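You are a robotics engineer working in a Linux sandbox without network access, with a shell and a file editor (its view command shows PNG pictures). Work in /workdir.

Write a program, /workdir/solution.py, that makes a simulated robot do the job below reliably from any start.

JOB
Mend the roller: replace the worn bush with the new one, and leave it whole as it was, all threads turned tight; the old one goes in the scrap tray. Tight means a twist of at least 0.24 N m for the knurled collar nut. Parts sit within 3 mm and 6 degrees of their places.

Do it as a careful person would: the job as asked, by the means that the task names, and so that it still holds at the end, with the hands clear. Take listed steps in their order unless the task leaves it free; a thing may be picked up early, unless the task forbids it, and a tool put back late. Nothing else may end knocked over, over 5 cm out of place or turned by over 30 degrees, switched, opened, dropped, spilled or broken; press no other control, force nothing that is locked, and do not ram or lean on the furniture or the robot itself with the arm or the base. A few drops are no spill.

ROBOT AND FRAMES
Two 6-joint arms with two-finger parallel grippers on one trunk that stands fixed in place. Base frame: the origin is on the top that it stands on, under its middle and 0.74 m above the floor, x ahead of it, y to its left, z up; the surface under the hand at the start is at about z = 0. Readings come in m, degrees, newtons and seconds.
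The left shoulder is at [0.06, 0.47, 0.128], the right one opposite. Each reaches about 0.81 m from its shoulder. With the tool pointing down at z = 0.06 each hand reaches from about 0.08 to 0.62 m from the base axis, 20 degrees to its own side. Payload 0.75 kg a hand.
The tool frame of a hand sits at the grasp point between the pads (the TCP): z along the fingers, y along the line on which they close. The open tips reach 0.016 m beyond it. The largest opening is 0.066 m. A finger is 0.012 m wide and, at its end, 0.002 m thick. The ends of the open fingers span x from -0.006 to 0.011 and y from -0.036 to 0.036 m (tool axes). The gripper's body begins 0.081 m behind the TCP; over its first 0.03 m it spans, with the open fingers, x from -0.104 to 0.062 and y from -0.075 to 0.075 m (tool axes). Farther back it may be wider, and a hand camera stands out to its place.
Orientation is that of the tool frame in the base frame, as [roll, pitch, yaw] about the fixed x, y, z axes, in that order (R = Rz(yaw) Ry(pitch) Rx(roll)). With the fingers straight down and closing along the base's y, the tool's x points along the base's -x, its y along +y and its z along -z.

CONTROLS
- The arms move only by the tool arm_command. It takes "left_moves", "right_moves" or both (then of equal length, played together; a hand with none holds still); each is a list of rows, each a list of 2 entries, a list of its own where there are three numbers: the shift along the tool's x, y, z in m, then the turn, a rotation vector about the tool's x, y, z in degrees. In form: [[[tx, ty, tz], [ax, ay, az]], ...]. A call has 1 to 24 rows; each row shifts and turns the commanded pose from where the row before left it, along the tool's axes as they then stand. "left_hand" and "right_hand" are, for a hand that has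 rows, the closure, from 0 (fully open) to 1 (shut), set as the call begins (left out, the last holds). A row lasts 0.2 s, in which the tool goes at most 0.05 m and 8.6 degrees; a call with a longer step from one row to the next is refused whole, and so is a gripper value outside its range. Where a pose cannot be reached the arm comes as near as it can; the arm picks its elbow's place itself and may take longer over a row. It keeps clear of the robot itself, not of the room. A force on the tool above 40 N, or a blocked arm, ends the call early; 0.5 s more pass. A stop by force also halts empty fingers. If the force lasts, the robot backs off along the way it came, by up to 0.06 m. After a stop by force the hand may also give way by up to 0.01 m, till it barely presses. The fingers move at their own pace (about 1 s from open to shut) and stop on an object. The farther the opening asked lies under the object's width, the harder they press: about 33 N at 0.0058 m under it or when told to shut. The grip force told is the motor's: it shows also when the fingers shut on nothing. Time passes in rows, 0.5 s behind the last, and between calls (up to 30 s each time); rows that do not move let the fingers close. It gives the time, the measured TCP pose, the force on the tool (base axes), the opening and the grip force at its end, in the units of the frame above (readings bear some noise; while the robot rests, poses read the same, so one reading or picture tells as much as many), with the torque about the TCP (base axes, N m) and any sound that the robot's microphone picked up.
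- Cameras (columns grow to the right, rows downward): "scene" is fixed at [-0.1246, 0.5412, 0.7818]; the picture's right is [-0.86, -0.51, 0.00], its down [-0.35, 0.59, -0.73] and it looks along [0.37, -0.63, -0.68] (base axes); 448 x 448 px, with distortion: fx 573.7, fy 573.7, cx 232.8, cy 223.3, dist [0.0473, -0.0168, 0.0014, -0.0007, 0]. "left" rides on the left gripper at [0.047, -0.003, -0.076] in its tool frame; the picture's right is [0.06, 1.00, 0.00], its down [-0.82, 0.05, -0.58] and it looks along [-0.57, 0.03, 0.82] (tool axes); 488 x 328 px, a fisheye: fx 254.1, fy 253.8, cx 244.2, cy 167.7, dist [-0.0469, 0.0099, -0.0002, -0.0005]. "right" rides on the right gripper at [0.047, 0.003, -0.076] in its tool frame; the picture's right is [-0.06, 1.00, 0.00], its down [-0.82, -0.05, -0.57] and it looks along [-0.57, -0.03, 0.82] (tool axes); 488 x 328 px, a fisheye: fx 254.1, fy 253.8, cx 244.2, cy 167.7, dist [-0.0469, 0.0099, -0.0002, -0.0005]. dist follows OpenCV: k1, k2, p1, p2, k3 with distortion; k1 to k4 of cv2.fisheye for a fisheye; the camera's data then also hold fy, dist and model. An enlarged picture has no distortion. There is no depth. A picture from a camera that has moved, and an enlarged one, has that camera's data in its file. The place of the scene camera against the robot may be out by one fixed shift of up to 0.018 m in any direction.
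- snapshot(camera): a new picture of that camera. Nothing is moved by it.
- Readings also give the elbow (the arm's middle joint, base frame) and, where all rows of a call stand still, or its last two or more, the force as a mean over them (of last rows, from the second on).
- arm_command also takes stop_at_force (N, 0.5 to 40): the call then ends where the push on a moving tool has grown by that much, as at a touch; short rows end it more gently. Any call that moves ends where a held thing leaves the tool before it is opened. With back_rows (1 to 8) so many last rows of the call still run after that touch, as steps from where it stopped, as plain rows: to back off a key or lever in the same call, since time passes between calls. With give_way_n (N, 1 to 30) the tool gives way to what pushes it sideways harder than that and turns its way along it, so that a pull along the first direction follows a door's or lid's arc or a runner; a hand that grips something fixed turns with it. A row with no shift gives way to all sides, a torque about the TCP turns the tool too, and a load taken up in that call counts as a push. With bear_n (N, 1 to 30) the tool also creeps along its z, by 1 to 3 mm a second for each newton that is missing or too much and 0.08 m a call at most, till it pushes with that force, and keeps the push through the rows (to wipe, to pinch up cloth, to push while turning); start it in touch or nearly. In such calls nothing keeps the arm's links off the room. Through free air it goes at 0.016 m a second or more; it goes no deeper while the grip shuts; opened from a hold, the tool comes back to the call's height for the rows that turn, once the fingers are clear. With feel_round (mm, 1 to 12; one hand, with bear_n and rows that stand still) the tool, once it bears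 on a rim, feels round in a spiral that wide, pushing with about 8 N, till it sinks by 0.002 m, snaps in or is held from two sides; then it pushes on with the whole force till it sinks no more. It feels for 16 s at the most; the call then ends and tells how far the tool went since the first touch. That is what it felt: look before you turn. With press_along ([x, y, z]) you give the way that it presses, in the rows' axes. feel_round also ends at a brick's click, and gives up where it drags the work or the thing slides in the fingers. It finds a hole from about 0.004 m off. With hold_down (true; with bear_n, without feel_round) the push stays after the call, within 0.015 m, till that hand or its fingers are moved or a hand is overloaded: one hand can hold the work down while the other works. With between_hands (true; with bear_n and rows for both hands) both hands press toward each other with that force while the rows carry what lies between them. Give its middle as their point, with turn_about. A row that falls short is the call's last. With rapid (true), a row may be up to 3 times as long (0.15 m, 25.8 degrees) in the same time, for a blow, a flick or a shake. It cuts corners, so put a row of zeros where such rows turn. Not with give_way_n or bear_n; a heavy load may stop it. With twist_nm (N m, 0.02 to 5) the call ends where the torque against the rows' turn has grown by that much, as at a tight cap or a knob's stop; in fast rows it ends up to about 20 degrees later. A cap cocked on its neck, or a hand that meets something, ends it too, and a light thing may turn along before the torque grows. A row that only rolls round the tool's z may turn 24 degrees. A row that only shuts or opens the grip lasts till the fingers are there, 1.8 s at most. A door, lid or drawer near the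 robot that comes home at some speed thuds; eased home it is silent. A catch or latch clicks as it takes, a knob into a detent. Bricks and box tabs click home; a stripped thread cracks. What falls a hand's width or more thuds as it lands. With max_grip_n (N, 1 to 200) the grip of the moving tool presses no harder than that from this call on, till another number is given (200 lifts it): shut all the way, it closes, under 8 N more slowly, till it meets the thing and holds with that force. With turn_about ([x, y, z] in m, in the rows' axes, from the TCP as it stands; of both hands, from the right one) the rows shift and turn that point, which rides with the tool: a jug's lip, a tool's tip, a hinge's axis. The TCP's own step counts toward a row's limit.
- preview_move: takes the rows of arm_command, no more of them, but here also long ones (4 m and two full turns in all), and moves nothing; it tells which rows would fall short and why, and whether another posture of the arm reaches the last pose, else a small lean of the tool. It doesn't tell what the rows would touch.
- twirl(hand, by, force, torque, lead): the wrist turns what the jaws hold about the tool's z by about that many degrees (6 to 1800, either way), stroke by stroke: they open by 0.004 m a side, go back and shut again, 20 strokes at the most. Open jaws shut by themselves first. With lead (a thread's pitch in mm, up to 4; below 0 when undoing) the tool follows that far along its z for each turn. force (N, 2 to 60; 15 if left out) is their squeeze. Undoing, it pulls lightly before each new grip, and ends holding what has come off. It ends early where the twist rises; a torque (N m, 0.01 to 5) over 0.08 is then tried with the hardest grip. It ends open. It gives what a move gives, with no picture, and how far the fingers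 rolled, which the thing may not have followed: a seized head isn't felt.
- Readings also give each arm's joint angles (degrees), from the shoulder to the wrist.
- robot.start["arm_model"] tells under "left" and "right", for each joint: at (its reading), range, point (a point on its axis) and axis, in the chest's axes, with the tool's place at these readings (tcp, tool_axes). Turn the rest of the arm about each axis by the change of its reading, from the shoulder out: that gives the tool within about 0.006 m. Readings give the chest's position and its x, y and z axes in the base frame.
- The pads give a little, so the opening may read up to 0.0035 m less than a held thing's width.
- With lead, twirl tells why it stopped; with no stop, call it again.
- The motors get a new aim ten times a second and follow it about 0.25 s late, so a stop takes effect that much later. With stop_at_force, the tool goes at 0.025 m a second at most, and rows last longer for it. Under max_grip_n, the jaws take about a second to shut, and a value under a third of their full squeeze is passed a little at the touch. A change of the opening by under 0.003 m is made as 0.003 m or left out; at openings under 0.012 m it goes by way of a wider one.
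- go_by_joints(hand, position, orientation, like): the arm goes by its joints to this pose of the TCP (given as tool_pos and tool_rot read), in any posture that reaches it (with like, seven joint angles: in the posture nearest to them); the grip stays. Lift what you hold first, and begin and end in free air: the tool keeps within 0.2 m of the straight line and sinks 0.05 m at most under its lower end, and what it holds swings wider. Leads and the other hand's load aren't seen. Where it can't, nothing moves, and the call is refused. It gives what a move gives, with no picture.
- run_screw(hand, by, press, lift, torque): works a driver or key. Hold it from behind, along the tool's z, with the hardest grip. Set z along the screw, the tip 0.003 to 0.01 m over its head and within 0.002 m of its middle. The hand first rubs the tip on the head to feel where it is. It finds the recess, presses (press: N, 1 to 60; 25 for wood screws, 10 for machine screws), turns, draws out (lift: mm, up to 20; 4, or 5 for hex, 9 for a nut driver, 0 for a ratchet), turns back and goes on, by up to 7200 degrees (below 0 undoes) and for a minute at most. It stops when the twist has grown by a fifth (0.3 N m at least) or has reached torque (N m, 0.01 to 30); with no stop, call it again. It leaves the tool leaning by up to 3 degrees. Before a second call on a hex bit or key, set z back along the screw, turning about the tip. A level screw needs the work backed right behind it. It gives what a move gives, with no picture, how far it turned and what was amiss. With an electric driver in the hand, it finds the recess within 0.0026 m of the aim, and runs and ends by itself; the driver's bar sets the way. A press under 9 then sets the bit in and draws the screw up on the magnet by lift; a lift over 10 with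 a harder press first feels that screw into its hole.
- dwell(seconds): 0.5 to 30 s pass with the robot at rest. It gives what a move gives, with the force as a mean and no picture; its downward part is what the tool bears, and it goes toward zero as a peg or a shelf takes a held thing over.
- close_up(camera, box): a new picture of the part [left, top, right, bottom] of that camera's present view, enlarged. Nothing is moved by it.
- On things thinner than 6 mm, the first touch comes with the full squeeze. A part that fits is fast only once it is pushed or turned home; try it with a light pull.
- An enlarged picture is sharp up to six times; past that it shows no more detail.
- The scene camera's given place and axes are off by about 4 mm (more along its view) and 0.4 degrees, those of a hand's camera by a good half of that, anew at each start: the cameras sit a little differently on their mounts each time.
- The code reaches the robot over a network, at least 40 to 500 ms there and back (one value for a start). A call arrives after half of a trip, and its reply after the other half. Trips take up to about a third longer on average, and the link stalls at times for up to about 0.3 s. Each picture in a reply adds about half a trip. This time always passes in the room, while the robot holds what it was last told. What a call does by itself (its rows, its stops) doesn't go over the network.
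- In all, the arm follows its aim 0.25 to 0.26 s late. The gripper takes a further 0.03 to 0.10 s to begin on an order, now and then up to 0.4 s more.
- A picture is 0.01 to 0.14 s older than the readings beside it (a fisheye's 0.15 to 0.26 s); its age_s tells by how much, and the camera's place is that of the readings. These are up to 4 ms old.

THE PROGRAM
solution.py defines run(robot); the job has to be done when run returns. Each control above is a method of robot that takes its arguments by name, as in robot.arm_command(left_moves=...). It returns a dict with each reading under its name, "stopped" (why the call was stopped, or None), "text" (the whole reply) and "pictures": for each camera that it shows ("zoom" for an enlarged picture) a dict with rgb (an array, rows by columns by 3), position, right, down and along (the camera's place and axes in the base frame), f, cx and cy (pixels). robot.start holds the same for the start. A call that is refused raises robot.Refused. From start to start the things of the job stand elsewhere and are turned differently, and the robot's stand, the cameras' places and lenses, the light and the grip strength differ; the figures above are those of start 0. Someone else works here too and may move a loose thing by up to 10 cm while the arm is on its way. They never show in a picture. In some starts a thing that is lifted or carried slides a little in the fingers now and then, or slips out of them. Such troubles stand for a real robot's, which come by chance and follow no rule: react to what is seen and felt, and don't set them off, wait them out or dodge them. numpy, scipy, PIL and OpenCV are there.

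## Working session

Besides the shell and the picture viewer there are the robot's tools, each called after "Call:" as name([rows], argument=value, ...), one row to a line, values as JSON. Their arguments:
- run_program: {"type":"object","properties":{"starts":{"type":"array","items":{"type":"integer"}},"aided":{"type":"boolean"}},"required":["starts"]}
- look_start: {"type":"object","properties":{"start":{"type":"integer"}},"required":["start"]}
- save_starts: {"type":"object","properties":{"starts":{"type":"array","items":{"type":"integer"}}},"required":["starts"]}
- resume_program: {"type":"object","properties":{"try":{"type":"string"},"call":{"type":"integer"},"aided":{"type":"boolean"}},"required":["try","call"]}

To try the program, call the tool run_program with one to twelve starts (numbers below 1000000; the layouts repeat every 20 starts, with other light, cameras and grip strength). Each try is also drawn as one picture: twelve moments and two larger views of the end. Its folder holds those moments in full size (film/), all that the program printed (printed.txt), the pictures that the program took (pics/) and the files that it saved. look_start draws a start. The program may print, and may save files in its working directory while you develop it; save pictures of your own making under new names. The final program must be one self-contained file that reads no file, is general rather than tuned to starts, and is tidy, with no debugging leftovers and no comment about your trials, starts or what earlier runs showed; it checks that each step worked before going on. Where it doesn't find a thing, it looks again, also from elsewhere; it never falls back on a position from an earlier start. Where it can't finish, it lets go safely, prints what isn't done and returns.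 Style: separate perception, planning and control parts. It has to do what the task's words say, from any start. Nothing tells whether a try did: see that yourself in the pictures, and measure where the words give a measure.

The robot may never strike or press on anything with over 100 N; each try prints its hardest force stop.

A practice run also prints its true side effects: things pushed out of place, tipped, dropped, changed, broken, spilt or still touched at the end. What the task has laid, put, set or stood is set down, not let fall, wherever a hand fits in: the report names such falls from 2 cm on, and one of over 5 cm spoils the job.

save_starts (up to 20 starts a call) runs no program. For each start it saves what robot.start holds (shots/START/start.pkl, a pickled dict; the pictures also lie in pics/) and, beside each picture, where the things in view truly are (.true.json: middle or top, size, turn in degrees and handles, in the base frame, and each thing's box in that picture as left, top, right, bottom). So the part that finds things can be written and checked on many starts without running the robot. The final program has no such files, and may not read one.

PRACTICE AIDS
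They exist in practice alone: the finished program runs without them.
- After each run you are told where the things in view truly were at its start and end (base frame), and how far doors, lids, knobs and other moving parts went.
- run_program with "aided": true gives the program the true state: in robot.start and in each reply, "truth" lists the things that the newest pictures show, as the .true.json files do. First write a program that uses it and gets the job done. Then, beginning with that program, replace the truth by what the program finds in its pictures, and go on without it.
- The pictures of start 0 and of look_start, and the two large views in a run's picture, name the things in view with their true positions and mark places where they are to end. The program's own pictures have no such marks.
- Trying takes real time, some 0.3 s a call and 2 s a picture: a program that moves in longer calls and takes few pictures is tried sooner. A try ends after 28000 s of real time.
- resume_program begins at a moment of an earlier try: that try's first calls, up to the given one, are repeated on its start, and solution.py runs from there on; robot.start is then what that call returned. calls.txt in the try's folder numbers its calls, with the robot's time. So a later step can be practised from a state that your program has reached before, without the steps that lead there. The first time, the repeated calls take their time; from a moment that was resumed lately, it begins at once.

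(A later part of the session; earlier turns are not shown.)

```bash
cd /workdir; wc -l src/*.py dev/*.py dev/*.sh; cat src/a_base.py src/b_shapes.py
```

```text
   117 src/a_base.py
   116 src/b_shapes.py
   525 src/c_view.py
   302 src/d_plan.py
   331 src/e_arm.py
   614 src/f_job.py
    33 dev/arm.py
    74 dev/ba.py
    12 dev/ba0.py
    35 dev/chaos.py
    20 dev/common.py
     6 dev/ed.py
    17 dev/ent.py
    38 dev/exp_enter.py
  1815 dev/exp_prev.py
  1814 dev/exp_prev2.py
    44 dev/exp_right.py
    28 dev/ff.py
    13 dev/ff2.py
     8 dev/ff3.py
    13 dev/ff4.py
    10 dev/ff5.py
    50 dev/fing.py
    16 dev/flip.py
    16 dev/g1.py
    16 dev/g2.py
    86 dev/geo.py
    27 dev/keep.py
    14 dev/keep2.py
     9 dev/keep3.py
    22 dev/kin.py
    15 dev/lib.py
    19 dev/mont.py
    12 dev/moves.py
    64 dev/note.py
    18 dev/prof.py
    14 dev/sheet.py
    16 dev/sum.py
    13 dev/t1.py
    20 dev/t10.py
    12 dev/t11.py
    37 dev/t12.py
    22 dev/t13.py
    25 dev/t14.py
    16 dev/t15.py
    12 dev/t16.py
    21 dev/t2.py
    13 dev/t20.py
    27 dev/t21.py
    14 dev/t22.py
    18 dev/t23.py
    13 dev/t24.py
    14 dev/t3.py
    12 dev/t4.py
    19 dev/t5.py
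    32 dev/t6.py
    18 dev/t7.py
    13 dev/t8.py
     5 dev/t9.py
    12 dev/tb.py
    10 dev/tr.py
    32 dev/x1.py
     9 dev/x2.py
    18 dev/x3.py
    28 dev/x4.py
    38 dev/x5.py
    70 dev/x6.py
     2 dev/mk.sh
     4 dev/mkc.sh
     4 dev/mkr.sh
     3 dev/n.sh
  7005 total
"""Mend the bending roller: take its stack apart, swap the bush and build it up again.

The file has four parts: known shapes, perception, planning and control; the job's steps come last.
Lengths are in metres and angles in radians; poses are 4 x 4 matrices in the robot's base frame.
"""
from collections import Counter, namedtuple
from functools import cached_property

import cv2
import numpy as np
from scipy.spatial.transform import Rotation

DEG = np.pi / 180
UP = np.array([0.0, 0.0, 1.0])


class Trouble(Exception):
    """A step did not work out."""


def pose(R=None, p=None):
    T = np.eye(4)
    if R is not None:
        T[:3, :3] = R
    if p is not None:
        T[:3, 3] = p
    return T


def inv(T):
    return pose(T[:3, :3].T, -T[:3, :3].T @ T[:3, 3])


def apply(T, points):
    return np.asarray(points, float) @ T[:3, :3].T + T[:3, 3]


def turn(vector):
    return cv2.Rodrigues(np.asarray(vector, float))[0]


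def turn_vector(R):
    return Rotation.from_matrix(R).as_rotvec()


def unit(v):
    v = np.asarray(v, float)
    return v / np.maximum(np.linalg.norm(v, axis=-1, keepdims=True), 1e-12)


def from_axes(axes):
    u, _, vt = np.linalg.svd(np.array(axes, float).T)
    return u @ vt


def nudged(T, x):
    """T shifted by x[:3] and turned about its own origin by x[3:6], both in the parent's axes."""
    return pose(turn(x[3:6]) @ T[:3, :3], T[:3, 3] + x[:3])


def raised(T, by):
    return pose(p=UP * by) @ T


def lean(T):
    """The sine of the angle between a pose's z axis and the vertical."""
    return np.hypot(*T[:2, 2])


def topple(T):
    """The angle between a pose's z axis and straight up."""
    return np.arccos(np.clip(T[2, 2], -1, 1))


def distance(a, b):
    """How far apart points are as seen from above."""
    return np.linalg.norm((a - b)[..., :2], axis=-1)


def gap(A, B):
    """The nudge that takes pose A to pose B."""
    return np.r_[B[:3, 3] - A[:3, 3], turn_vector(B[:3, :3] @ A[:3, :3].T)]


def wrap(angle):
    return (angle + np.pi) % (2 * np.pi) - np.pi


def facing(yaw, tilt=0.0):
    """Tool axes with the fingers down, the camera looking along the heading yaw and the hand tilted that way."""
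    return turn(UP * yaw) @ np.diag([-1.0, 1.0, -1.0]) @ turn([0, tilt, 0])


def heading(T):
    return np.arctan2(T[1, 1], T[0, 1]) - np.pi / 2


def grid(first, second, step, axes=(0, 1)):
    """Shifts over two ranges along two of the axes."""
    a, b = np.meshgrid(*(np.arange(low, high + step / 2, step) for low, high in (first, second)))
    return a.reshape(-1, 1) * np.eye(3)[axes[0]] + b.reshape(-1, 1) * np.eye(3)[axes[1]]


def robust_fit(misfit, x, scale, prior=0, rounds=3):
    """Gauss-Newton with Cauchy weights; the last `prior` residuals keep their full weight."""
    x = np.array(x, float)
    for _ in range(rounds):
        r = misfit(x)
        J = np.array([(misfit(x + 1e-6 * e) - r) / 1e-6 for e in np.eye(len(x))]).T
        step = np.zeros(len(x))
        for _ in range(4):
            w = 1 / np.sqrt(1 + ((r + J @ step) / scale) ** 2)
            w[len(r) - prior:] = 1
            step = -np.linalg.lstsq(J * w[:, None], r * w, rcond=None)[0]
        x += step
    return x, (J * w[:, None]).T @ (J * w[:, None])

# ---------------------------------------------------------------------------------------------
# Known shapes
# ---------------------------------------------------------------------------------------------

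# The roller, in a frame on the table under its pin, with y toward the big bending die.
PLATE_HALF, PLATE_Y, PLATE_RIM, PLATE_FOOT = 0.0998, (-0.0698, 0.1798), 0.0104, 0.001
PLATE_CORNERS = np.array([[x, y, z] for x in (-PLATE_HALF, PLATE_HALF) for y in PLATE_Y for z in (0, PLATE_RIM)])
DISC_Y, DISC_RADIUS, DISC_RIM = 0.0549, 0.0934, 0.0334
DIE_Y, DIE_RADIUS, DIE_RIM = 0.0948, 0.0432, 0.0725
PLATE_TOP, DISC_TOP, DIE_TOP = 0.012, 0.034, 0.074
SHANK_RADIUS, SHANK_TOP, THREAD_TOP, PIN_TOP, PITCH = 0.010, 0.079, 0.098, 0.1145, 0.0015

TOP_HALF = (0.4, 0.7)  # the roller is bolted to the middle of the table, which stands against a wall
TRAY_HALF, TRAY_RIM, TRAY_FLOOR = (0.07, 0.055), 0.035, 0.004
LEAFLET_HALF, LEAFLET_TOP, LEAFLET_LEAN = 0.21, 0.267, 25 * DEG

# A finger in the tool frame, y counted from its inner face: a hull round it, and the ends of its outline's
# straight stretches (tip, heel of the tip, a point up its back, a point up its inner edge).
WIDEST, PAD = 0.066, np.array([0.003, 0, 0.006])
FINGER_HULL = np.array([[11, -1, 18], [-3, -1, 18], [11, 3, 18], [21, 0, -35], [21, 45, -35], [22, 60, -60],
                        [-30, 2, -80], [20, -1, -80], [-30, 60, -80]]) / 1000
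FINGER_CORNERS = np.array([[8.9, 0.2, 16.2], [-1.5, 0.2, 16.2], [15.5, 18.2, -20], [-19.7, 4.7, -40]]) / 1000

# Colour changes across an edge, as weights on red, green and blue.
ANY, BRIGHTER, LESS_RED, WARMER = (0, 0, 0), (0.5, 0.5, 0), (-1, 1, 0), (1, 0, -1)


class Part:
    """A turned part of the stack, in a frame at the middle of its foot; all sizes are given in mm.

    outer and inner are its profile as (radius, height) from the foot up. width is what the fingers span,
    seat the height of its foot on the roller, mouths the heights at which it meets a closer fit on its way there,
    hold the TCP's place (back from the axis, up from the foot) and tint the range of its colour.
    """

    def __init__(self, name, outer, inner, width, seat, mouths, hold, tint):
        self.name, self.tint = name, np.array(tint)
        self.outer, self.inner, self.mouths, self.hold = (np.array(sizes) / 1000 for sizes in (outer, inner, mouths, hold))
        self.width, self.seat = width / 1000, seat / 1000
        self.radius, self.height = max(self.outer[:, 0].max(), self.width / 2), self.outer[-1, 1]
        self.reversible = self.outer[0, 0] == self.outer[-1, 0]
        self.lying = np.pi / 2 + np.arctan2(self.radius - self.width / 2, self.height)

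    def contains(self, points, margin=0.0001):
        r, z = np.hypot(points[..., 0], points[..., 1]), points[..., 2]
        between = (r < np.interp(z, *self.outer.T[::-1]) - margin) & (r > np.interp(z, *self.inner.T[::-1]) + margin)
        return between & (z > margin) & (z < self.height - margin)

    def hull(self, margin=0.0):
        """Corners of a prism round the part."""
        r = self.radius + margin
        angles = np.arange(12) * np.pi / 6
        return np.array([[r * np.cos(a), r * np.sin(a), z] for a in angles for z in (-margin, self.height + margin)])

    @cached_property
    def skin(self):
        """Points over its outside."""
        heights = np.linspace(0, self.height, 12)
        return np.array([[r * np.cos(a), r * np.sin(a), z] for a in np.arange(16) * np.pi / 8
                         for r, z in zip(np.interp(heights, *self.outer.T[::-1]), heights)])

    def middle(self, place):
        return apply(place, UP * self.height / 2)

    def footprint(self, place):
        """Its radius as seen from above."""
        return np.hypot(self.radius, self.height / 2 * lean(place))

    def extent(self, place):
        """The heights of its lowest and its highest point."""
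        axis, bulge = place[2, 3] + self.outer[:, 1] * place[2, 2], self.outer[:, 0] * lean(place)
        return (axis - bulge).min(), (axis + bulge).max()

    def resting(self, spot, R):
        """Its pose when it is turned by R and rests on the spot."""
        place = pose(R, spot - R @ UP * self.height / 2)
        return raised(place, spot[2] - self.extent(place)[0])

    def postures(self):
        """The ways in which it can be turned when it rests on a level surface."""
        yaws = np.arange(0, 180 if self.reversible else 360, 15) * DEG
        on_its_side = [turn(UP * yaw) @ turn([0, self.lying, 0]) for yaw in yaws]
        return [np.eye(3)] + on_its_side + [turn([0, np.pi, 0])] * (not self.reversible)

    def attitudes(self, step):
        """Turns that point its axis every way, about a step apart."""
        tilts = np.arange(0, (np.pi / 2 if self.reversible else np.pi) + step / 2, step)
        return [turn(UP * yaw) @ turn([0, tilt, 0]) for tilt in tilts
                for yaw in np.linspace(0, 2 * np.pi, int(2 * np.pi * abs(np.sin(tilt)) / step) + 1, endpoint=False)]

    def flipped(self, place):
        """The pose with its two ends swapped."""
        return place @ pose(turn([np.pi, 0, 0]), UP * self.height)

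    def turned_up(self, place, up):
        """The same pose, told from the other end if both are alike and its axis points away from up."""
        return self.flipped(place) if self.reversible and place[:3, 2] @ up < 0 else place


BUSH_PROFILE = [(20, 0), (20, 4), (14, 4.01), (14, 43), (13, 44)], [(11.3, 0), (10.15, 1), (10.15, 43), (11.3, 44)]
CAP = Part("grease nipple cap", [(9, 0), (9, 14), (7, 16)], [(3.5, 0), (3.5, 11), (0, 11.01)],
           width=18, seat=105, mouths=[114.5], hold=(3, 19), tint=[(-0.15, 0.35, -0.9), (0.2, 2.5, 0.6)])
NUT = Part("collar nut", [(13.5, 0), (13.5, 1.6), (17.15, 3.7), (17.15, 16)], [(6, 0), (5.25, 0.75), (5.25, 15.25), (6, 16)],
           width=36, seat=89, mouths=[114.5, 98], hold=(0, 21), tint=[(-0.3, -0.6, -0.9), (0.1, 0.25, 0.6)])
COLLAR = Part("thrust collar", [(20.2, 0), (21, 0.8), (21, 9.2), (20.2, 10)], [(6.2, 0), (5.3, 0.9), (5.3, 9.1), (6.2, 10)],
              width=42, seat=79, mouths=[114.5, 98], hold=(3, 17.5), tint=[(-0.35, -0.7, -2.5), (0.1, 0.1, -0.45)])
SLEEVE = Part("steel sleeve", [(23.3, 0), (24.5, 1.2), (24.5, 38.8), (23.3, 40)], [(15.4, 0), (14.3, 1.1), (14.3, 38.9), (15.4, 40)],
              width=49, seat=38, mouths=[78], hold=(0, 30), tint=[(-0.3, -0.6, -1.3), (0.12, 0.25, 0.5)])
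WORN_BUSH = Part("worn bush", *BUSH_PROFILE,
                 width=28, seat=34, mouths=[79], hold=(0, 34), tint=[(-0.02, -0.3, -2.2), (0.35, 0.22, -0.4)])
NEW_BUSH = Part("new bush", *BUSH_PROFILE,
                width=28, seat=34, mouths=[79], hold=(0, 34), tint=[(0.14, 0.24, -1.6), (0.7, 1.6, 0.3)])
AS_FOUND = [WORN_BUSH, SLEEVE, COLLAR, NUT, CAP]
MENDED = [NEW_BUSH, SLEEVE, COLLAR, NUT, CAP]
```

```bash
cd /workdir; cat src/c_view.py
```

```text
# ---------------------------------------------------------------------------------------------
# Perception
# ---------------------------------------------------------------------------------------------

FAINT, CLEAR, SURE = 0.34, 0.42, 0.6  # how well a part's outlines match the picture


class View:
    """A picture with its lens and the pose that the robot gives for its camera."""

    def __init__(self, picture):
        self.rgb = np.asarray(picture["rgb"], np.float32)
        self.height, self.width = self.rgb.shape[:2]
        self.focal = np.array([picture["f"], picture.get("fy", picture["f"])])
        self.centre = np.array([picture["cx"], picture["cy"]])
        self.dist = np.asarray(picture.get("dist", np.zeros(5)), float)
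        self.fisheye = picture.get("model") == "fisheye"
        self.given = pose(from_axes([picture[k] for k in ("right", "down", "along")]), picture["position"])
        self.camera = self.given
        self.grains = {}
        self.clear = np.zeros((self.height, self.width), np.uint8)
        self.clear[2:-2, 2:-2] = 1
        self.unexplained = np.ones_like(self.clear)
        if self.fisheye:
            v, u = np.indices(self.clear.shape)
            self.clear[np.hypot(u - self.centre[0], v - self.centre[1]) > 0.505 * self.width] = 0

    def project(self, points, camera=None):
        x, y, z = np.moveaxis(apply(inv(self.camera if camera is None else camera), points), -1, 0)
        k = self.dist
        if self.fisheye:
            r = np.maximum(np.hypot(x, y), 1e-9)
            t = np.minimum(np.arctan2(r, z), 1.7)
            g = t * (1 + t**2 * (k[0] + t**2 * (k[1] + t**2 * (k[2] + t**2 * k[3])))) / r
            a, b = x * g, y * g
        else:
            a, b = x / np.maximum(z, 1e-3), y / np.maximum(z, 1e-3)
            r2 = np.minimum(a * a + b * b, 1.5)
            g = 1 + r2 * (k[0] + r2 * (k[1] + r2 * k[4]))
            a, b = (a * g + 2 * k[2] * a * b + k[3] * (r2 + 2 * a * a),
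                    b * g + k[2] * (r2 + 2 * b * b) + 2 * k[3] * a * b)
        return np.stack([a, b], -1) * self.focal + self.centre

    def shows(self, pixels):
        u, v = np.moveaxis(np.round(np.clip(pixels, 0, [self.width - 1, self.height - 1])).astype(int), -1, 0)
        return self.clear[v, u] > 0

    def sample(self, pixels, layer=None):
        flat = np.clip(pixels, -9, 9999).reshape(-1, 2).astype(np.float32)
        pad = -len(flat) % 512
        grid = np.vstack([flat, np.zeros((pad, 2), np.float32)]).reshape(-1, 512, 2)
        image = self.rgb if layer is None else layer
        out = cv2.remap(image, grid, None, cv2.INTER_LINEAR, borderMode=cv2.BORDER_REPLICATE)
        return out.reshape((-1,) + image.shape[2:])[:len(flat)].reshape(pixels.shape[:-1] + image.shape[2:])

    def outline(self, corners, camera=None):
        """The picture's polygon round a convex body."""
        t = np.linspace(0, 1, 7)[:, None, None, None]
        dense = (corners[:, None] * t + corners[None] * (1 - t)).reshape(-1, 3)
        return cv2.convexHull(np.round(self.project(dense, camera)).astype(np.int32))

    @cached_property
    def tints(self):
        """Colour ratios against those of the wooden top, which takes out the light and the colour cast."""
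        ratios = colour_ratios(cv2.GaussianBlur(self.rgb, (0, 0), 0.8))
        red, yellow, light = np.moveaxis(ratios, -1, 0)
        woody = (self.clear > 0) & (red > 0.06) & (red < 0.42) & (yellow > 0.2) & (yellow < 0.75) & (light > 4.5)
        return ratios - (np.median(ratios[woody], 0) if woody.sum() > 300 else np.float32([0.2, 0.42, 5.2]))

    def grain(self, blur):
        """The direction of the edges at each pixel, as a vector of doubled angle that is 1 long at a clear edge."""
        if blur not in self.grains:
            logs = cv2.GaussianBlur(np.log(self.rgb + 25), (0, 0), 0.7)
            du, dv = (cv2.Sobel(logs, -1, *order, scale=1 / 8) for order in ((1, 0), (0, 1)))
            doubled = np.stack([np.sum(du * du - dv * dv, -1), np.sum(2 * du * dv, -1)], -1)
            doubled /= np.sum(du * du + dv * dv, -1)[..., None] + 0.025**2
            self.grains[blur] = cv2.GaussianBlur(doubled * self.unexplained[..., None], (0, 0), blur)
        return self.grains[blur]

    def discount(self, solids):
        """Leave the edges of these upright convex bodies, each given by its corners, out of the grain."""
        for corners in solids:
            top = corners[corners[:, 2] > corners[:, 2].mean()]
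            cv2.polylines(self.unexplained, [self.outline(corners), self.outline(top)], True, 0, 5)
        self.grains = {}

    def hide(self, corners, camera=None):
        cv2.fillConvexPoly(self.clear, self.outline(corners, camera), 0)

    def hide_fingers(self, mount, opening):
        for side in (1, -1):
            self.hide((FINGER_HULL + [0, opening / 2, 0]) * [1, side, 1], mount)


# Points on a model's edges: place, direction along the edge, the way out of the body across it,
# and the colour change expected on going out (zeros: any change).
Edges = namedtuple("Edges", "points along outward change")


def join(*sets):
    return Edges(*(np.concatenate(column) for column in zip(*sets)))


def pick(edges, chosen):
    return Edges(*(column[chosen] for column in edges))


def ring(centre, radius, count, change):
    angle = np.arange(count) * 2 * np.pi / count
    out = np.c_[np.cos(angle), np.sin(angle), np.zeros(count)]
    return Edges(centre + radius * out, np.cross(UP, out), out, np.tile(np.asarray(change, float), (count, 1)))


def line(a, b, outward, count, change, span=(0.03, 0.97)):
    a, b = np.asarray(a, float), np.asarray(b, float)
    t = np.linspace(*span, count)[:, None]
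    return Edges(a + (b - a) * t, *(np.tile(np.asarray(v, float), (count, 1)) for v in (unit(b - a), outward, change)))


def behind(eye, points, cylinders):
    """Which points are hidden from the eye by upright cylinders (x, y, radius, low, high)."""
    d = points - eye
    a = np.maximum(d[:, 0] ** 2 + d[:, 1] ** 2, 1e-12)
    dz = np.where(np.abs(d[:, 2]) < 1e-9, 1e-9, d[:, 2])
    hidden = np.zeros(len(points), bool)
    for x, y, radius, low, high in cylinders:
        off = eye[:2] - (x, y)
        b = d[:, :2] @ off
        square = b * b - a * (off @ off - radius**2)
        root = np.sqrt(np.maximum(square, 0))
        ends = np.sort([(low - eye[2]) / dz, (high - eye[2]) / dz], axis=0)
        first = np.maximum(np.maximum((-b - root) / a, ends[0]), 0)
        hidden |= (square > 0) & (first < np.minimum(np.minimum((-b + root) / a, ends[1]), 0.995))
    return hidden


def edge_normals(view, edges, camera):
    pixels = view.project(edges.points, camera)
    along = view.project(edges.points + 1e-4 * edges.along, camera) - pixels
    normal = unit(np.c_[along[:, 1], -along[:, 0]])
    out = view.project(edges.points + 1e-4 * edges.outward, camera) - pixels
    return pixels, normal * np.where(np.sum(normal * out, 1) < 0, -1, 1)[:, None]


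def edge_profiles(view, pixels, normal, change, reach):
    """How strongly the picture changes, in the expected way, at offsets along each normal."""
    offsets = np.arange(-reach - 1.5, reach + 1.51, 0.5)
    across = pixels[:, None] + offsets[None, :, None] * normal[:, None]
    sideways = normal[:, None, ::-1] * [-1, 1]
    colour = sum(view.sample(across + k * sideways) for k in (-1, 0, 1)) / 3
    slope = (colour[:, 4:] - colour[:, :-4] + colour[:, 3:-1] - colour[:, 1:-3]) / 3
    signed = np.einsum("nmc,nc->nm", slope, change)
    return offsets[2:-2], np.where(change.any(1)[:, None], signed, np.linalg.norm(slope, axis=2))


def seek_edges(view, edges, camera, reach, least=7.0):
    """For each model point, the nearest strong edge across it: which were found, where, and their normals."""
    pixels, normal = edge_normals(view, edges, camera)
    offsets, strength = edge_profiles(view, pixels, normal, edges.change, reach)
    best = np.argmax((strength * np.exp(-0.5 * (offsets / (1.2 * reach)) ** 2))[:, 1:-1], 1) + 1
    before, peak, after = (strength[np.arange(len(best)), best + k] for k in (-1, 0, 1))
    shift = offsets[best] + 0.5 * np.clip(0.5 * (before - after) / np.minimum(before - 2 * peak + after, -1e-6), -1, 1)
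    found = (peak >= np.maximum(before, after)) & (peak > least)
    return found, (pixels + shift[:, None] * normal)[found], normal[found]


Fit = namedtuple("Fit", "x share count weight")


def fit_edges(view, edges_for, camera_at, spread, reaches, x=None, masked=True, least=7.0):
    """Fit the parameters x of camera_at(x), the camera's pose in a model's frame, to the model's edges.

    spread is how far each parameter may be expected to lie from zero. The fit's share tells how many of
    the visible model points lie on an edge of the picture, its weight how well x is pinned down.
    """
    spread = np.asarray(spread, float)
    x = np.zeros(len(spread)) if x is None else x
    for reach in reaches:
        camera = camera_at(x)
        edges = edges_for(camera[:3, 3])
        if masked:
            edges = pick(edges, view.shows(view.project(edges.points, camera)))
        if len(edges.points) < 8:
            return Fit(x, 0.0, 0, np.diag(spread**-2.0))
        found, pixels, normal = seek_edges(view, edges, camera, reach, least)
        points, scale = edges.points[found], max(0.4, reach / 5)

        def misfit(y):
            return np.r_[np.sum((view.project(points, camera_at(y)) - pixels) * normal, 1), 2 * scale * y / spread]

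        x, weight = robust_fit(misfit, x, scale, prior=len(x), rounds=2)
    good = int(np.sum(np.abs(misfit(x)[:len(points)]) < 0.8))
    return Fit(x, good / len(edges.points), good, weight / (2 * scale) ** 2)


def fit_mount(view, given, opening):
    """The hand camera's true pose in its tool frame, from where the fingers show in its picture."""
    tip, heel, back, inner = FINGER_CORNERS + [0, opening / 2, 0]
    sets = []
    for side in (1, -1):
        flip = np.array([1, side, 1])
        sets += [line(tip * flip, back * flip, [1, 0, 1], 16, BRIGHTER, (0.08, 0.8)),
                 line(tip * flip, heel * flip, [0, -side, 0], 8, BRIGHTER, (0.2, 0.8)),
                 line(heel * flip, inner * flip, [0, -side, 0], 16, BRIGHTER, (0.08, 0.95))]
    edges = join(*sets)
    spread = [0.0025] * 3 + [0.2 * DEG] * 3
    fit = fit_edges(view, lambda eye: edges, lambda x: nudged(given, x), spread, (16, 12, 8, 5, 3, 2), masked=False)
    return nudged(given, fit.x), fit.share


def colour_ratios(rgb):
    """log(R/G), log(G/B) and log brightness."""
    logs = np.log(np.asarray(rgb, np.float32) + 6)
    return np.stack([logs[..., 0] - logs[..., 1], logs[..., 1] - logs[..., 2], logs[..., :2].mean(-1)], -1)


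def is_orange(tint):
    red, yellow, light = np.moveaxis(tint, -1, 0)
    return (red > 0.3) & (red < 1.15) & (yellow + 0.42 > 0.35 * (red + 0.2)) & (yellow < 0.2 + 0.75 * red) & (light > -1.2)


def roller_solids(stack):
    solids = [(0, DISC_Y, DISC_RADIUS - 0.001, 0, DISC_RIM - 0.001), (0, DIE_Y, DIE_RADIUS - 0.001, 0, DIE_RIM - 0.001)]
    return solids + [(0, 0, radius, 0, top) for radius, top in stack]


def roller_edges(eye, stack):
    """The roller's outlines that can be seen from the eye, in the roller's frame."""
    corners = [(PLATE_HALF, PLATE_Y[0]), (PLATE_HALF, PLATE_Y[1]), (-PLATE_HALF, PLATE_Y[1]), (-PLATE_HALF, PLATE_Y[0])]
    sets = []
    for a, b, out in zip(corners, corners[1:] + corners[:1], ([1, 0, 0], [0, 1, 0], [-1, 0, 0], [0, -1, 0])):
        z = PLATE_RIM if np.dot(out[:2], eye[:2] - a) < 0 else PLATE_FOOT
        sets.append(line([*a, z], [*b, z], out, 45, LESS_RED))
    for rim in (ring([0, DISC_Y, DISC_RIM], DISC_RADIUS, 140, WARMER), ring([0, DIE_Y, DIE_RIM], DIE_RADIUS, 70, BRIGHTER)):
        sets.append(pick(rim, np.sum(rim.outward * (eye - rim.points), 1) < 0))
    edges = join(*sets)
    return pick(edges, ~behind(eye, edges.points, roller_solids(stack)))


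def is_red(tint):
    red, yellow, _ = np.moveaxis(tint, -1, 0)
    return (red > 0.45) & (yellow + 0.42 < 0.1 + 0.4 * red)


def is_white(tint):
    red, yellow, light = np.moveaxis(tint, -1, 0)
    return (red < -0.04) & (red > -0.25) & (yellow < -0.12) & (light > -0.55)


def is_wood(tint):
    red, yellow, light = np.moveaxis(tint, -1, 0)
    return (np.abs(red - 0.02) < 0.09) & (np.abs(yellow - 0.02) < 0.13) & (light > -0.7)


CELL = 0.005
TABLE = np.stack(np.meshgrid(np.arange(-0.35, 0.75, CELL), np.arange(-0.6, 0.7, CELL), [0.0], indexing="ij"), -1)[:, :, 0]


def from_above(view, layer, height):
    """A layer of the picture laid out on the table's grid at some height; zero where nothing shows."""
    pixels = view.project(TABLE + np.multiply.outer(height, UP))
    return (view.sample(pixels, layer.astype(np.float32)) * view.shows(pixels)).astype(np.float32)


def match_pattern(plan, pattern, yaws, allowed=True):
    """Where on the table, and how turned, pattern(x, y) matches the plan best, and how well (1 at best)."""
    u, v = np.meshgrid(*[np.arange(-48, 49) * CELL] * 2, indexing="ij")
    best = (None, -np.inf)
    for yaw in yaws:
        weights = pattern(np.cos(yaw) * u + np.sin(yaw) * v, np.cos(yaw) * v - np.sin(yaw) * u)
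        weights = (weights / weights[weights > 0].sum()).astype(np.float32)
        score = np.where(allowed, cv2.filter2D(plan, -1, weights, borderType=cv2.BORDER_CONSTANT), -1)
        at = np.unravel_index(np.argmax(score), score.shape)
        if score[at] > best[1]:
            best = (pose(turn(UP * yaw), TABLE[at]), float(score[at]))
    return best


def search_plate(view):
    """The roller's two possible rough poses from the orange of its plate, and how well that matches."""
    def pattern(x, y):
        outside = np.maximum(np.abs(x) - PLATE_HALF, np.abs(y) - (PLATE_Y[1] - DISC_Y))
        return np.where((outside < 0) & (np.hypot(x, y) > DISC_RADIUS), 1.0, np.where(outside < 0.025, -0.7, 0.0))

    middle, score = match_pattern(from_above(view, is_orange(view.tints), 0.02), pattern, np.arange(-90, 90, 6) * DEG)
    return [middle @ pose(turn(UP * flip)) @ pose(p=[0, -DISC_Y, 0]) for flip in (0, np.pi)], score


def search_tray(view, allowed, last=None):
    """The pose of the red tray's middle, and how well it matches; what the view leaves open stays as it last was."""
    def pattern(x, y):
        outside = np.maximum(np.abs(x) - TRAY_HALF[0], np.abs(y) - TRAY_HALF[1])
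        return np.where(outside < 0, 1.0, np.where(outside < 0.03, -0.4, 0.0))

    def fit_rim(guess):
        tray = lambda x: nudged(guess, np.r_[x[:2], 0, 0, 0, x[2]])
        fit = fit_edges(view, lambda eye: rim, lambda x: inv(tray(x)) @ view.camera, [0.008, 0.008, 5 * DEG], (12, 8, 4, 2))
        return tray(fit.x), fit.share + 0.08 * (guess is last)

    plan = from_above(view, is_red(view.tints) - 1.0 * is_wood(view.tints), 0.8 * TRAY_RIM)
    rough, score = match_pattern(plan, pattern, np.arange(0, 180, 9) * DEG, allowed)
    corners = [[*(np.array(signs) * TRAY_HALF), TRAY_RIM] for signs in ((1, -1), (1, 1), (-1, 1), (-1, -1))]
    rim = join(*(line(a, b, unit(np.add(a, b) * [1, 1, 0]), 25, LESS_RED, (0.1, 0.9)) for a, b in zip(corners, corners[1:] + corners[:1])))
    guesses = [rough] + [last] * (last is not None and bool(distance(last[:3, 3], rough[:3, 3]) < 0.04))
    return best_match([(rough, 0.4)] + [fit_rim(guess) for guess in guesses])[0], score


def search_leaflet(views, allowed):
    """The pose of the middle of the leaflet's foot, x away from the robot, and how well it matches."""
    def pattern(x, y):
        board = (x > 0) & (x < 0.035) & (np.abs(y) < LEAFLET_HALF)
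        return np.where(board, 1.0, np.where((x > -0.025) & (x < 0.02) & (np.abs(y) < LEAFLET_HALF + 0.04), -1.0, 0.0))

    plans = np.array([from_above(view, is_white(view.tints) - 1.0 * is_wood(view.tints), 0.0) for view in views])
    plan = np.where(plans.min(0) < -0.5, -0.6, 0.6 * plans.max(0)).astype(np.float32)
    return match_pattern(plan, pattern, np.arange(-45, 46, 3) * DEG, allowed)


def part_edges(part, eye):
    """The rims and side outlines of a part that can be seen from the eye, in the part's frame."""
    sets = [ring([0, 0, z], r, int(2400 * r) + 16, ANY) for r, z in np.vstack([part.outer, part.inner]) if r > 0]
    distance, bearing = np.hypot(*eye[:2]), np.arctan2(eye[1], eye[0])
    for (r, low), (next_r, high) in zip(part.outer, part.outer[1:]):
        if r == next_r and r < distance:
            for angle in bearing + np.arccos(r / distance) * np.array([1, -1]):
                out = np.array([np.cos(angle), np.sin(angle), 0])
                sets.append(line(r * out + UP * low, r * out + UP * high, out, int(400 * (high - low)) + 1, ANY, (0.1, 0.9)))
    edges = join(*sets)
    steps = np.geomspace(0.0003, 0.06, 24)[:, None, None]
    return pick(edges, ~part.contains(edges.points + steps * unit(eye - edges.points)).any(0))


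def outline_scores(view, part, guess, shifts, blur):
    """How well the part's outlines follow the picture's, for each shift of the guessed pose."""
    camera = inv(guess) @ view.camera
    edges = part_edges(part, camera[:3, 3])
    normal = edge_normals(view, edges, camera)[1]
    wanted = np.c_[normal[:, 0] ** 2 - normal[:, 1] ** 2, 2 * normal[:, 0] * normal[:, 1]]
    pixels = view.project(apply(guess, edges.points) + shifts[:, None])
    seen = view.shows(pixels)
    agreement = np.sum(view.sample(pixels, view.grain(blur)) * wanted, -1) * seen
    return agreement.sum(1) / np.maximum(seen.sum(1), 0.7 * len(wanted))


def match_part(view, part, guess, shifts, blur):
    """The shifted pose at which the part's outlines follow the picture's best, and how well."""
    score = outline_scores(view, part, guess, shifts, blur)
    return pose(p=shifts[np.argmax(score)]) @ guess, float(score.max())


def fit_part(view, part, guess, freedom):
    """Fit a part's pose closely; the columns of freedom are the nudges by which it may be off."""
    fit = fit_edges(view, lambda eye: part_edges(part, eye), lambda x: inv(nudged(guess, freedom @ x)) @ view.camera,
                    np.ones(freedom.shape[1]), (3, 2, 1.5), least=4.0)
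    return match_part(view, part, nudged(guess, freedom @ fit.x), np.zeros((1, 3)), 0.7)


def part_tint(view, part, place):
    """The usual tint of the part's surface where the view shows it."""
    eye = (inv(place) @ view.camera)[:3, 3]
    wall = (part.outer[-1, 0] + part.inner[-1, 0]) / 2
    rings = [(wall, part.height), (wall, 0)] + [(np.interp(z, *part.outer.T[::-1]), z) for z in part.height * np.array([0.6])]
    points = np.vstack([ring([0, 0, z], r, 40, ANY).points for r, z in rings])
    pixels = view.project(apply(place, points))
    seen = view.shows(pixels) & ~part.contains(points + 0.001 * unit(eye - points))
    return np.median(view.sample(pixels[seen], view.tints), 0) if seen.sum() > 5 else np.full(3, np.nan)


def locate_roller(view):
    """The roller's pose and how well it fits a fixed camera's view, whose own pose is corrected to agree with it."""
    stack = [(SLEEVE.radius, NUT.seat), (NUT.radius, CAP.seat)]
    candidates, score = search_plate(view)
    fits = []
    for roller in candidates:
        camera_at = lambda x, roller=roller: inv(nudged(roller, np.r_[x[:2], 0, 0, 0, x[2]])) @ nudged(view.given, x[3:])
        spread = [0.02, 0.02, 5 * DEG] + [0.008] * 3 + [0.4 * DEG] * 3
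        fits.append((fit_edges(view, lambda eye: roller_edges(eye, stack), camera_at, spread, (12, 8, 5, 3, 2)), roller))
    fit, roller = max(fits, key=lambda pair: pair[0].share)
    note("roller", score, fit)
    view.camera = nudged(view.given, fit.x[3:])
    return nudged(roller, np.r_[fit.x[:2], 0, 0, 0, fit.x[2]]), fit.share


def has_tint(tint, part):
    return np.all((tint > part.tint[0]) & (tint < part.tint[1]), -1)


def refine_part(view, part, guess, span, step=0.0015):
    """The pose of a part that rests within span of the guess, and how well its outlines match."""
    place = match_part(view, part, guess, grid((-span, span), (-span, span), step), 1.2)[0]
    return fit_part(view, part, place, np.diag([0.002, 0.002, 0.0005, 0, 0, 6 * DEG * lean(guess)])[:, [0, 1, 2, 5]])


def merit(match):
    """A match's score, with an allowance for a part's underside, whose many fine outlines never all show."""
    return match[1] + 0.1 * (topple(match[0]) > 170 * DEG)


def refine_either_way(view, part, guess, span):
    """Like refine_part, but a standing part may also be the other way up."""
    guesses = [guess] if part.reversible or lean(guess) > 0.15 else [guess, part.flipped(guess)]
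    return max((refine_part(view, part, each, span) for each in guesses), key=merit)


def recognise(view, part, guess, span):
    """Like refine_part, but the match counts half unless the colour is the part's too."""
    place, score = refine_part(view, part, guess, span)
    return place, score * (1.0 if has_tint(part_tint(view, part, place), part) else 0.5)


def best_match(matches):
    return max(matches, key=lambda match: match[1], default=(None, 0.0))


def foreign(view, bench):
    """Which pixels show neither the table's wood nor the roller's plate."""
    plate = np.zeros_like(view.clear)
    cv2.fillConvexPoly(plate, view.outline(apply(bench.roller, PLATE_CORNERS)), 1)
    return ~is_wood(view.tints) & ~(is_orange(view.tints) & (cv2.dilate(plate, np.ones((5, 5))) > 0))


def likely_spots(view, part, bench):
    """Spots where something of about the part's colour and size shows that is none of the known things, and how clearly."""
    ground, eye = bench.ground(TABLE), view.camera[:3, 3]
    surface = TABLE + np.multiply.outer(ground, UP)
    rays = surface + UP * part.height / 2 - eye
    known = behind(eye, eye + 1.5 * rays.reshape(-1, 3), bench.cylinders() + [0, 0, 0.004, -1, 0.003]).reshape(ground.shape)
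    for share in np.linspace(0.4, 1, 8):
        passed = eye + share * rays * np.minimum(eye[2] / -rays[..., 2:], 2)
        known |= (bench.from_leaflet(passed) < 0) | (bench.from_robot(passed) < 0) | (bench.from_edge(passed) < 0.012)
    alike = from_above(view, has_tint(view.tints, part) & foreign(view, bench), ground + part.height / 2)
    vacant = (bench.room(surface + UP * 0.008, [part, "tray"]) > 0.002) & (bench.from_edge(surface) > 0.01)
    near, far = (cv2.GaussianBlur(alike * ~known, (0, 0), size * part.radius / CELL) for size in (0.6, 1.8))
    blobs = near - far
    peaks = (blobs == cv2.dilate(blobs, np.ones((7, 7)))) & (blobs > 0.03) & vacant
    return sorted(zip(surface[peaks], blobs[peaks]), key=lambda peak: -peak[1])[:6]


def search_standing(view, part, bench):
    """The likeliest pose in the whole view of a part that stands upright, and how well it matches."""
    return best_match(recognise(view, part, pose(p=spot), 0.018) for spot, _ in likely_spots(view, part, bench))


def search_fallen(view, part, bench):
    """Points at which the view may show a part that has come to rest anyhow, and how clearly."""
    guesses = [(spot + UP * part.height / 2, 2 * strength) for spot, strength in likely_spots(view, part, bench)]
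    view.discount(bench.solids())
    shifts, found = grid((-0.015, 0.015), (-0.015, 0.015), 0.003), []
    for tile in apply(bench.roller, grid((-0.09, 0.09), np.add(PLATE_Y, (0.005, 0)), 0.03)):
        spot = bench.on_ground(tile)
        if view.shows(view.project(spot)):
            found.append(best_match(match_part(view, part, part.resting(spot, R), shifts, 2.0) for R in part.postures()))
    for place, _ in sorted(found, key=lambda match: -match[1])[:6]:
        place, score = recognise(view, part, part.resting(bench.on_ground(part.middle(place)), place[:3, :3]), 0.006)
        if bench.room(part.middle(place)) > 0.004:
            guesses.append((part.middle(place), score))
    return guesses


def fit_fallen(views, part, near, bench):
    """The pose of a part that rests or leans anyhow near a point, and how well it matches these close views.

    Each view may place it a little differently, since the hand's pose is less well known away from the roller.
    """
    for view in views:
        view.discount(bench.solids())
    colours = [np.float32(0.5 * has_tint(view.tints, part) + 0.5 * ~is_wood(view.tints)) for view in views]

    def scores(place, shifts, blur):
        body = apply(place, part.skin[::5]) + shifts[:, None]
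        return [outline_scores(view, part, place, shifts, blur) + 0.5 * (view.sample(view.project(body), colour).mean(1) - 0.9)
                for view, colour in zip(views, colours)]

    def best(place, shifts, blur, slack):
        apart = np.linalg.norm(shifts[:, None] - shifts, axis=2) / slack
        score = np.mean([np.max(each - 0.03 * apart**2, 1) for each in scores(place, shifts, blur)], 0)
        return pose(p=shifts[np.argmax(score)]) @ place, float(score.max())

    def roughly(R):
        place, around = part.resting(near * [1, 1, 0], R), grid((-0.027, 0.027), (-0.027, 0.027), 0.003)
        skin = apply(place, part.skin) + around[:, None]
        return best(place, around + np.outer(np.max(bench.ground(skin) - skin[..., 2], 1), UP), 2.2, 0.003)

    def closely(place, tilts):
        cube = (grid((-3, 3), (-3, 3), 1)[:, None] + np.outer(np.arange(-1, 2), UP)).reshape(-1, 3)
        for step, swing, blur in ((0.002, 7, 1.6), (0.001, 4, 1.1), (0.001, 2, 0.8)):
            pivot = pose(p=part.middle(place))
            turned = [pivot @ pose(turn(tilt * swing * DEG)) @ inv(pivot) @ place for tilt in tilts(place)]
            place, score = best_match(best(guess, cube * step, blur, 0.002) for guess in turned)
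        return place, score * (1.0 if any(has_tint(part_tint(view, part, place), part) for view in views) else 0.5)

    def likeliest(attitudes, tilts):
        return [closely(place, tilts) for place, _ in sorted(map(roughly, attitudes), key=merit)[-5:]]

    resting = likeliest(part.postures(), lambda place: np.outer([-1, 0, 1], UP))
    leaning = likeliest(part.attitudes(15 * DEG), lambda place: grid((-1, 1), (-1, 1), 1) @ place[:3, :3].T)
    propped = [(place, score - 0.06) for place, score in leaning
               if topple(place) < 170 * DEG and bench.room(apply(place, part.skin)).min() < 0.008]
    return max(resting + propped, key=merit)


def find_on_pin(view, part, roller, lowest, highest):
    """The pose of a part whose foot is between two heights on the pin, and how well it matches."""
    return match_part(view, part, raised(roller, lowest), grid((0, 0), (0, highest - lowest), 0.0005, (0, 2)), 1.0)


def measure_held(view, part, guess):
    """A held part's pose in the tool frame, where it may have slid or swung between the fingers."""
    matches = []
    for slide, swing in ((0.006, 12), (0.014, 32)):
        shifts = grid((-slide, slide), (-slide, slide + 0.006), 0.001, (0, 2))
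        rough = [match_part(view, part, nudged(guess, np.r_[0, 0, 0, 0, tilt * DEG, 0]), shifts, 1.2) for tilt in range(-swing, swing + 1, 4)]
        best = max(rough, key=lambda match: match[1] - 8 * np.linalg.norm(gap(guess, match[0]) * [1, 1, 1, 0.02, 0.02, 0]))[0]
        matches.append(fit_part(view, part, best, np.diag([0.002, 0.001, 0.002, 0.3 * DEG, 3 * DEG, 0.3 * DEG])))
        if matches[-1][1] > CLEAR:
            break
    return best_match(matches)


def is_bare(view, spot, radius):
    """Whether the view shows nothing but the table's wood round a spot."""
    shifts = grid((-radius, radius), (-radius, radius), 0.003)
    pixels = view.project(spot + shifts[np.linalg.norm(shifts, axis=1) < radius])
    return np.mean(view.shows(pixels) & ~is_wood(view.sample(pixels, view.tints))) < 0.2
```

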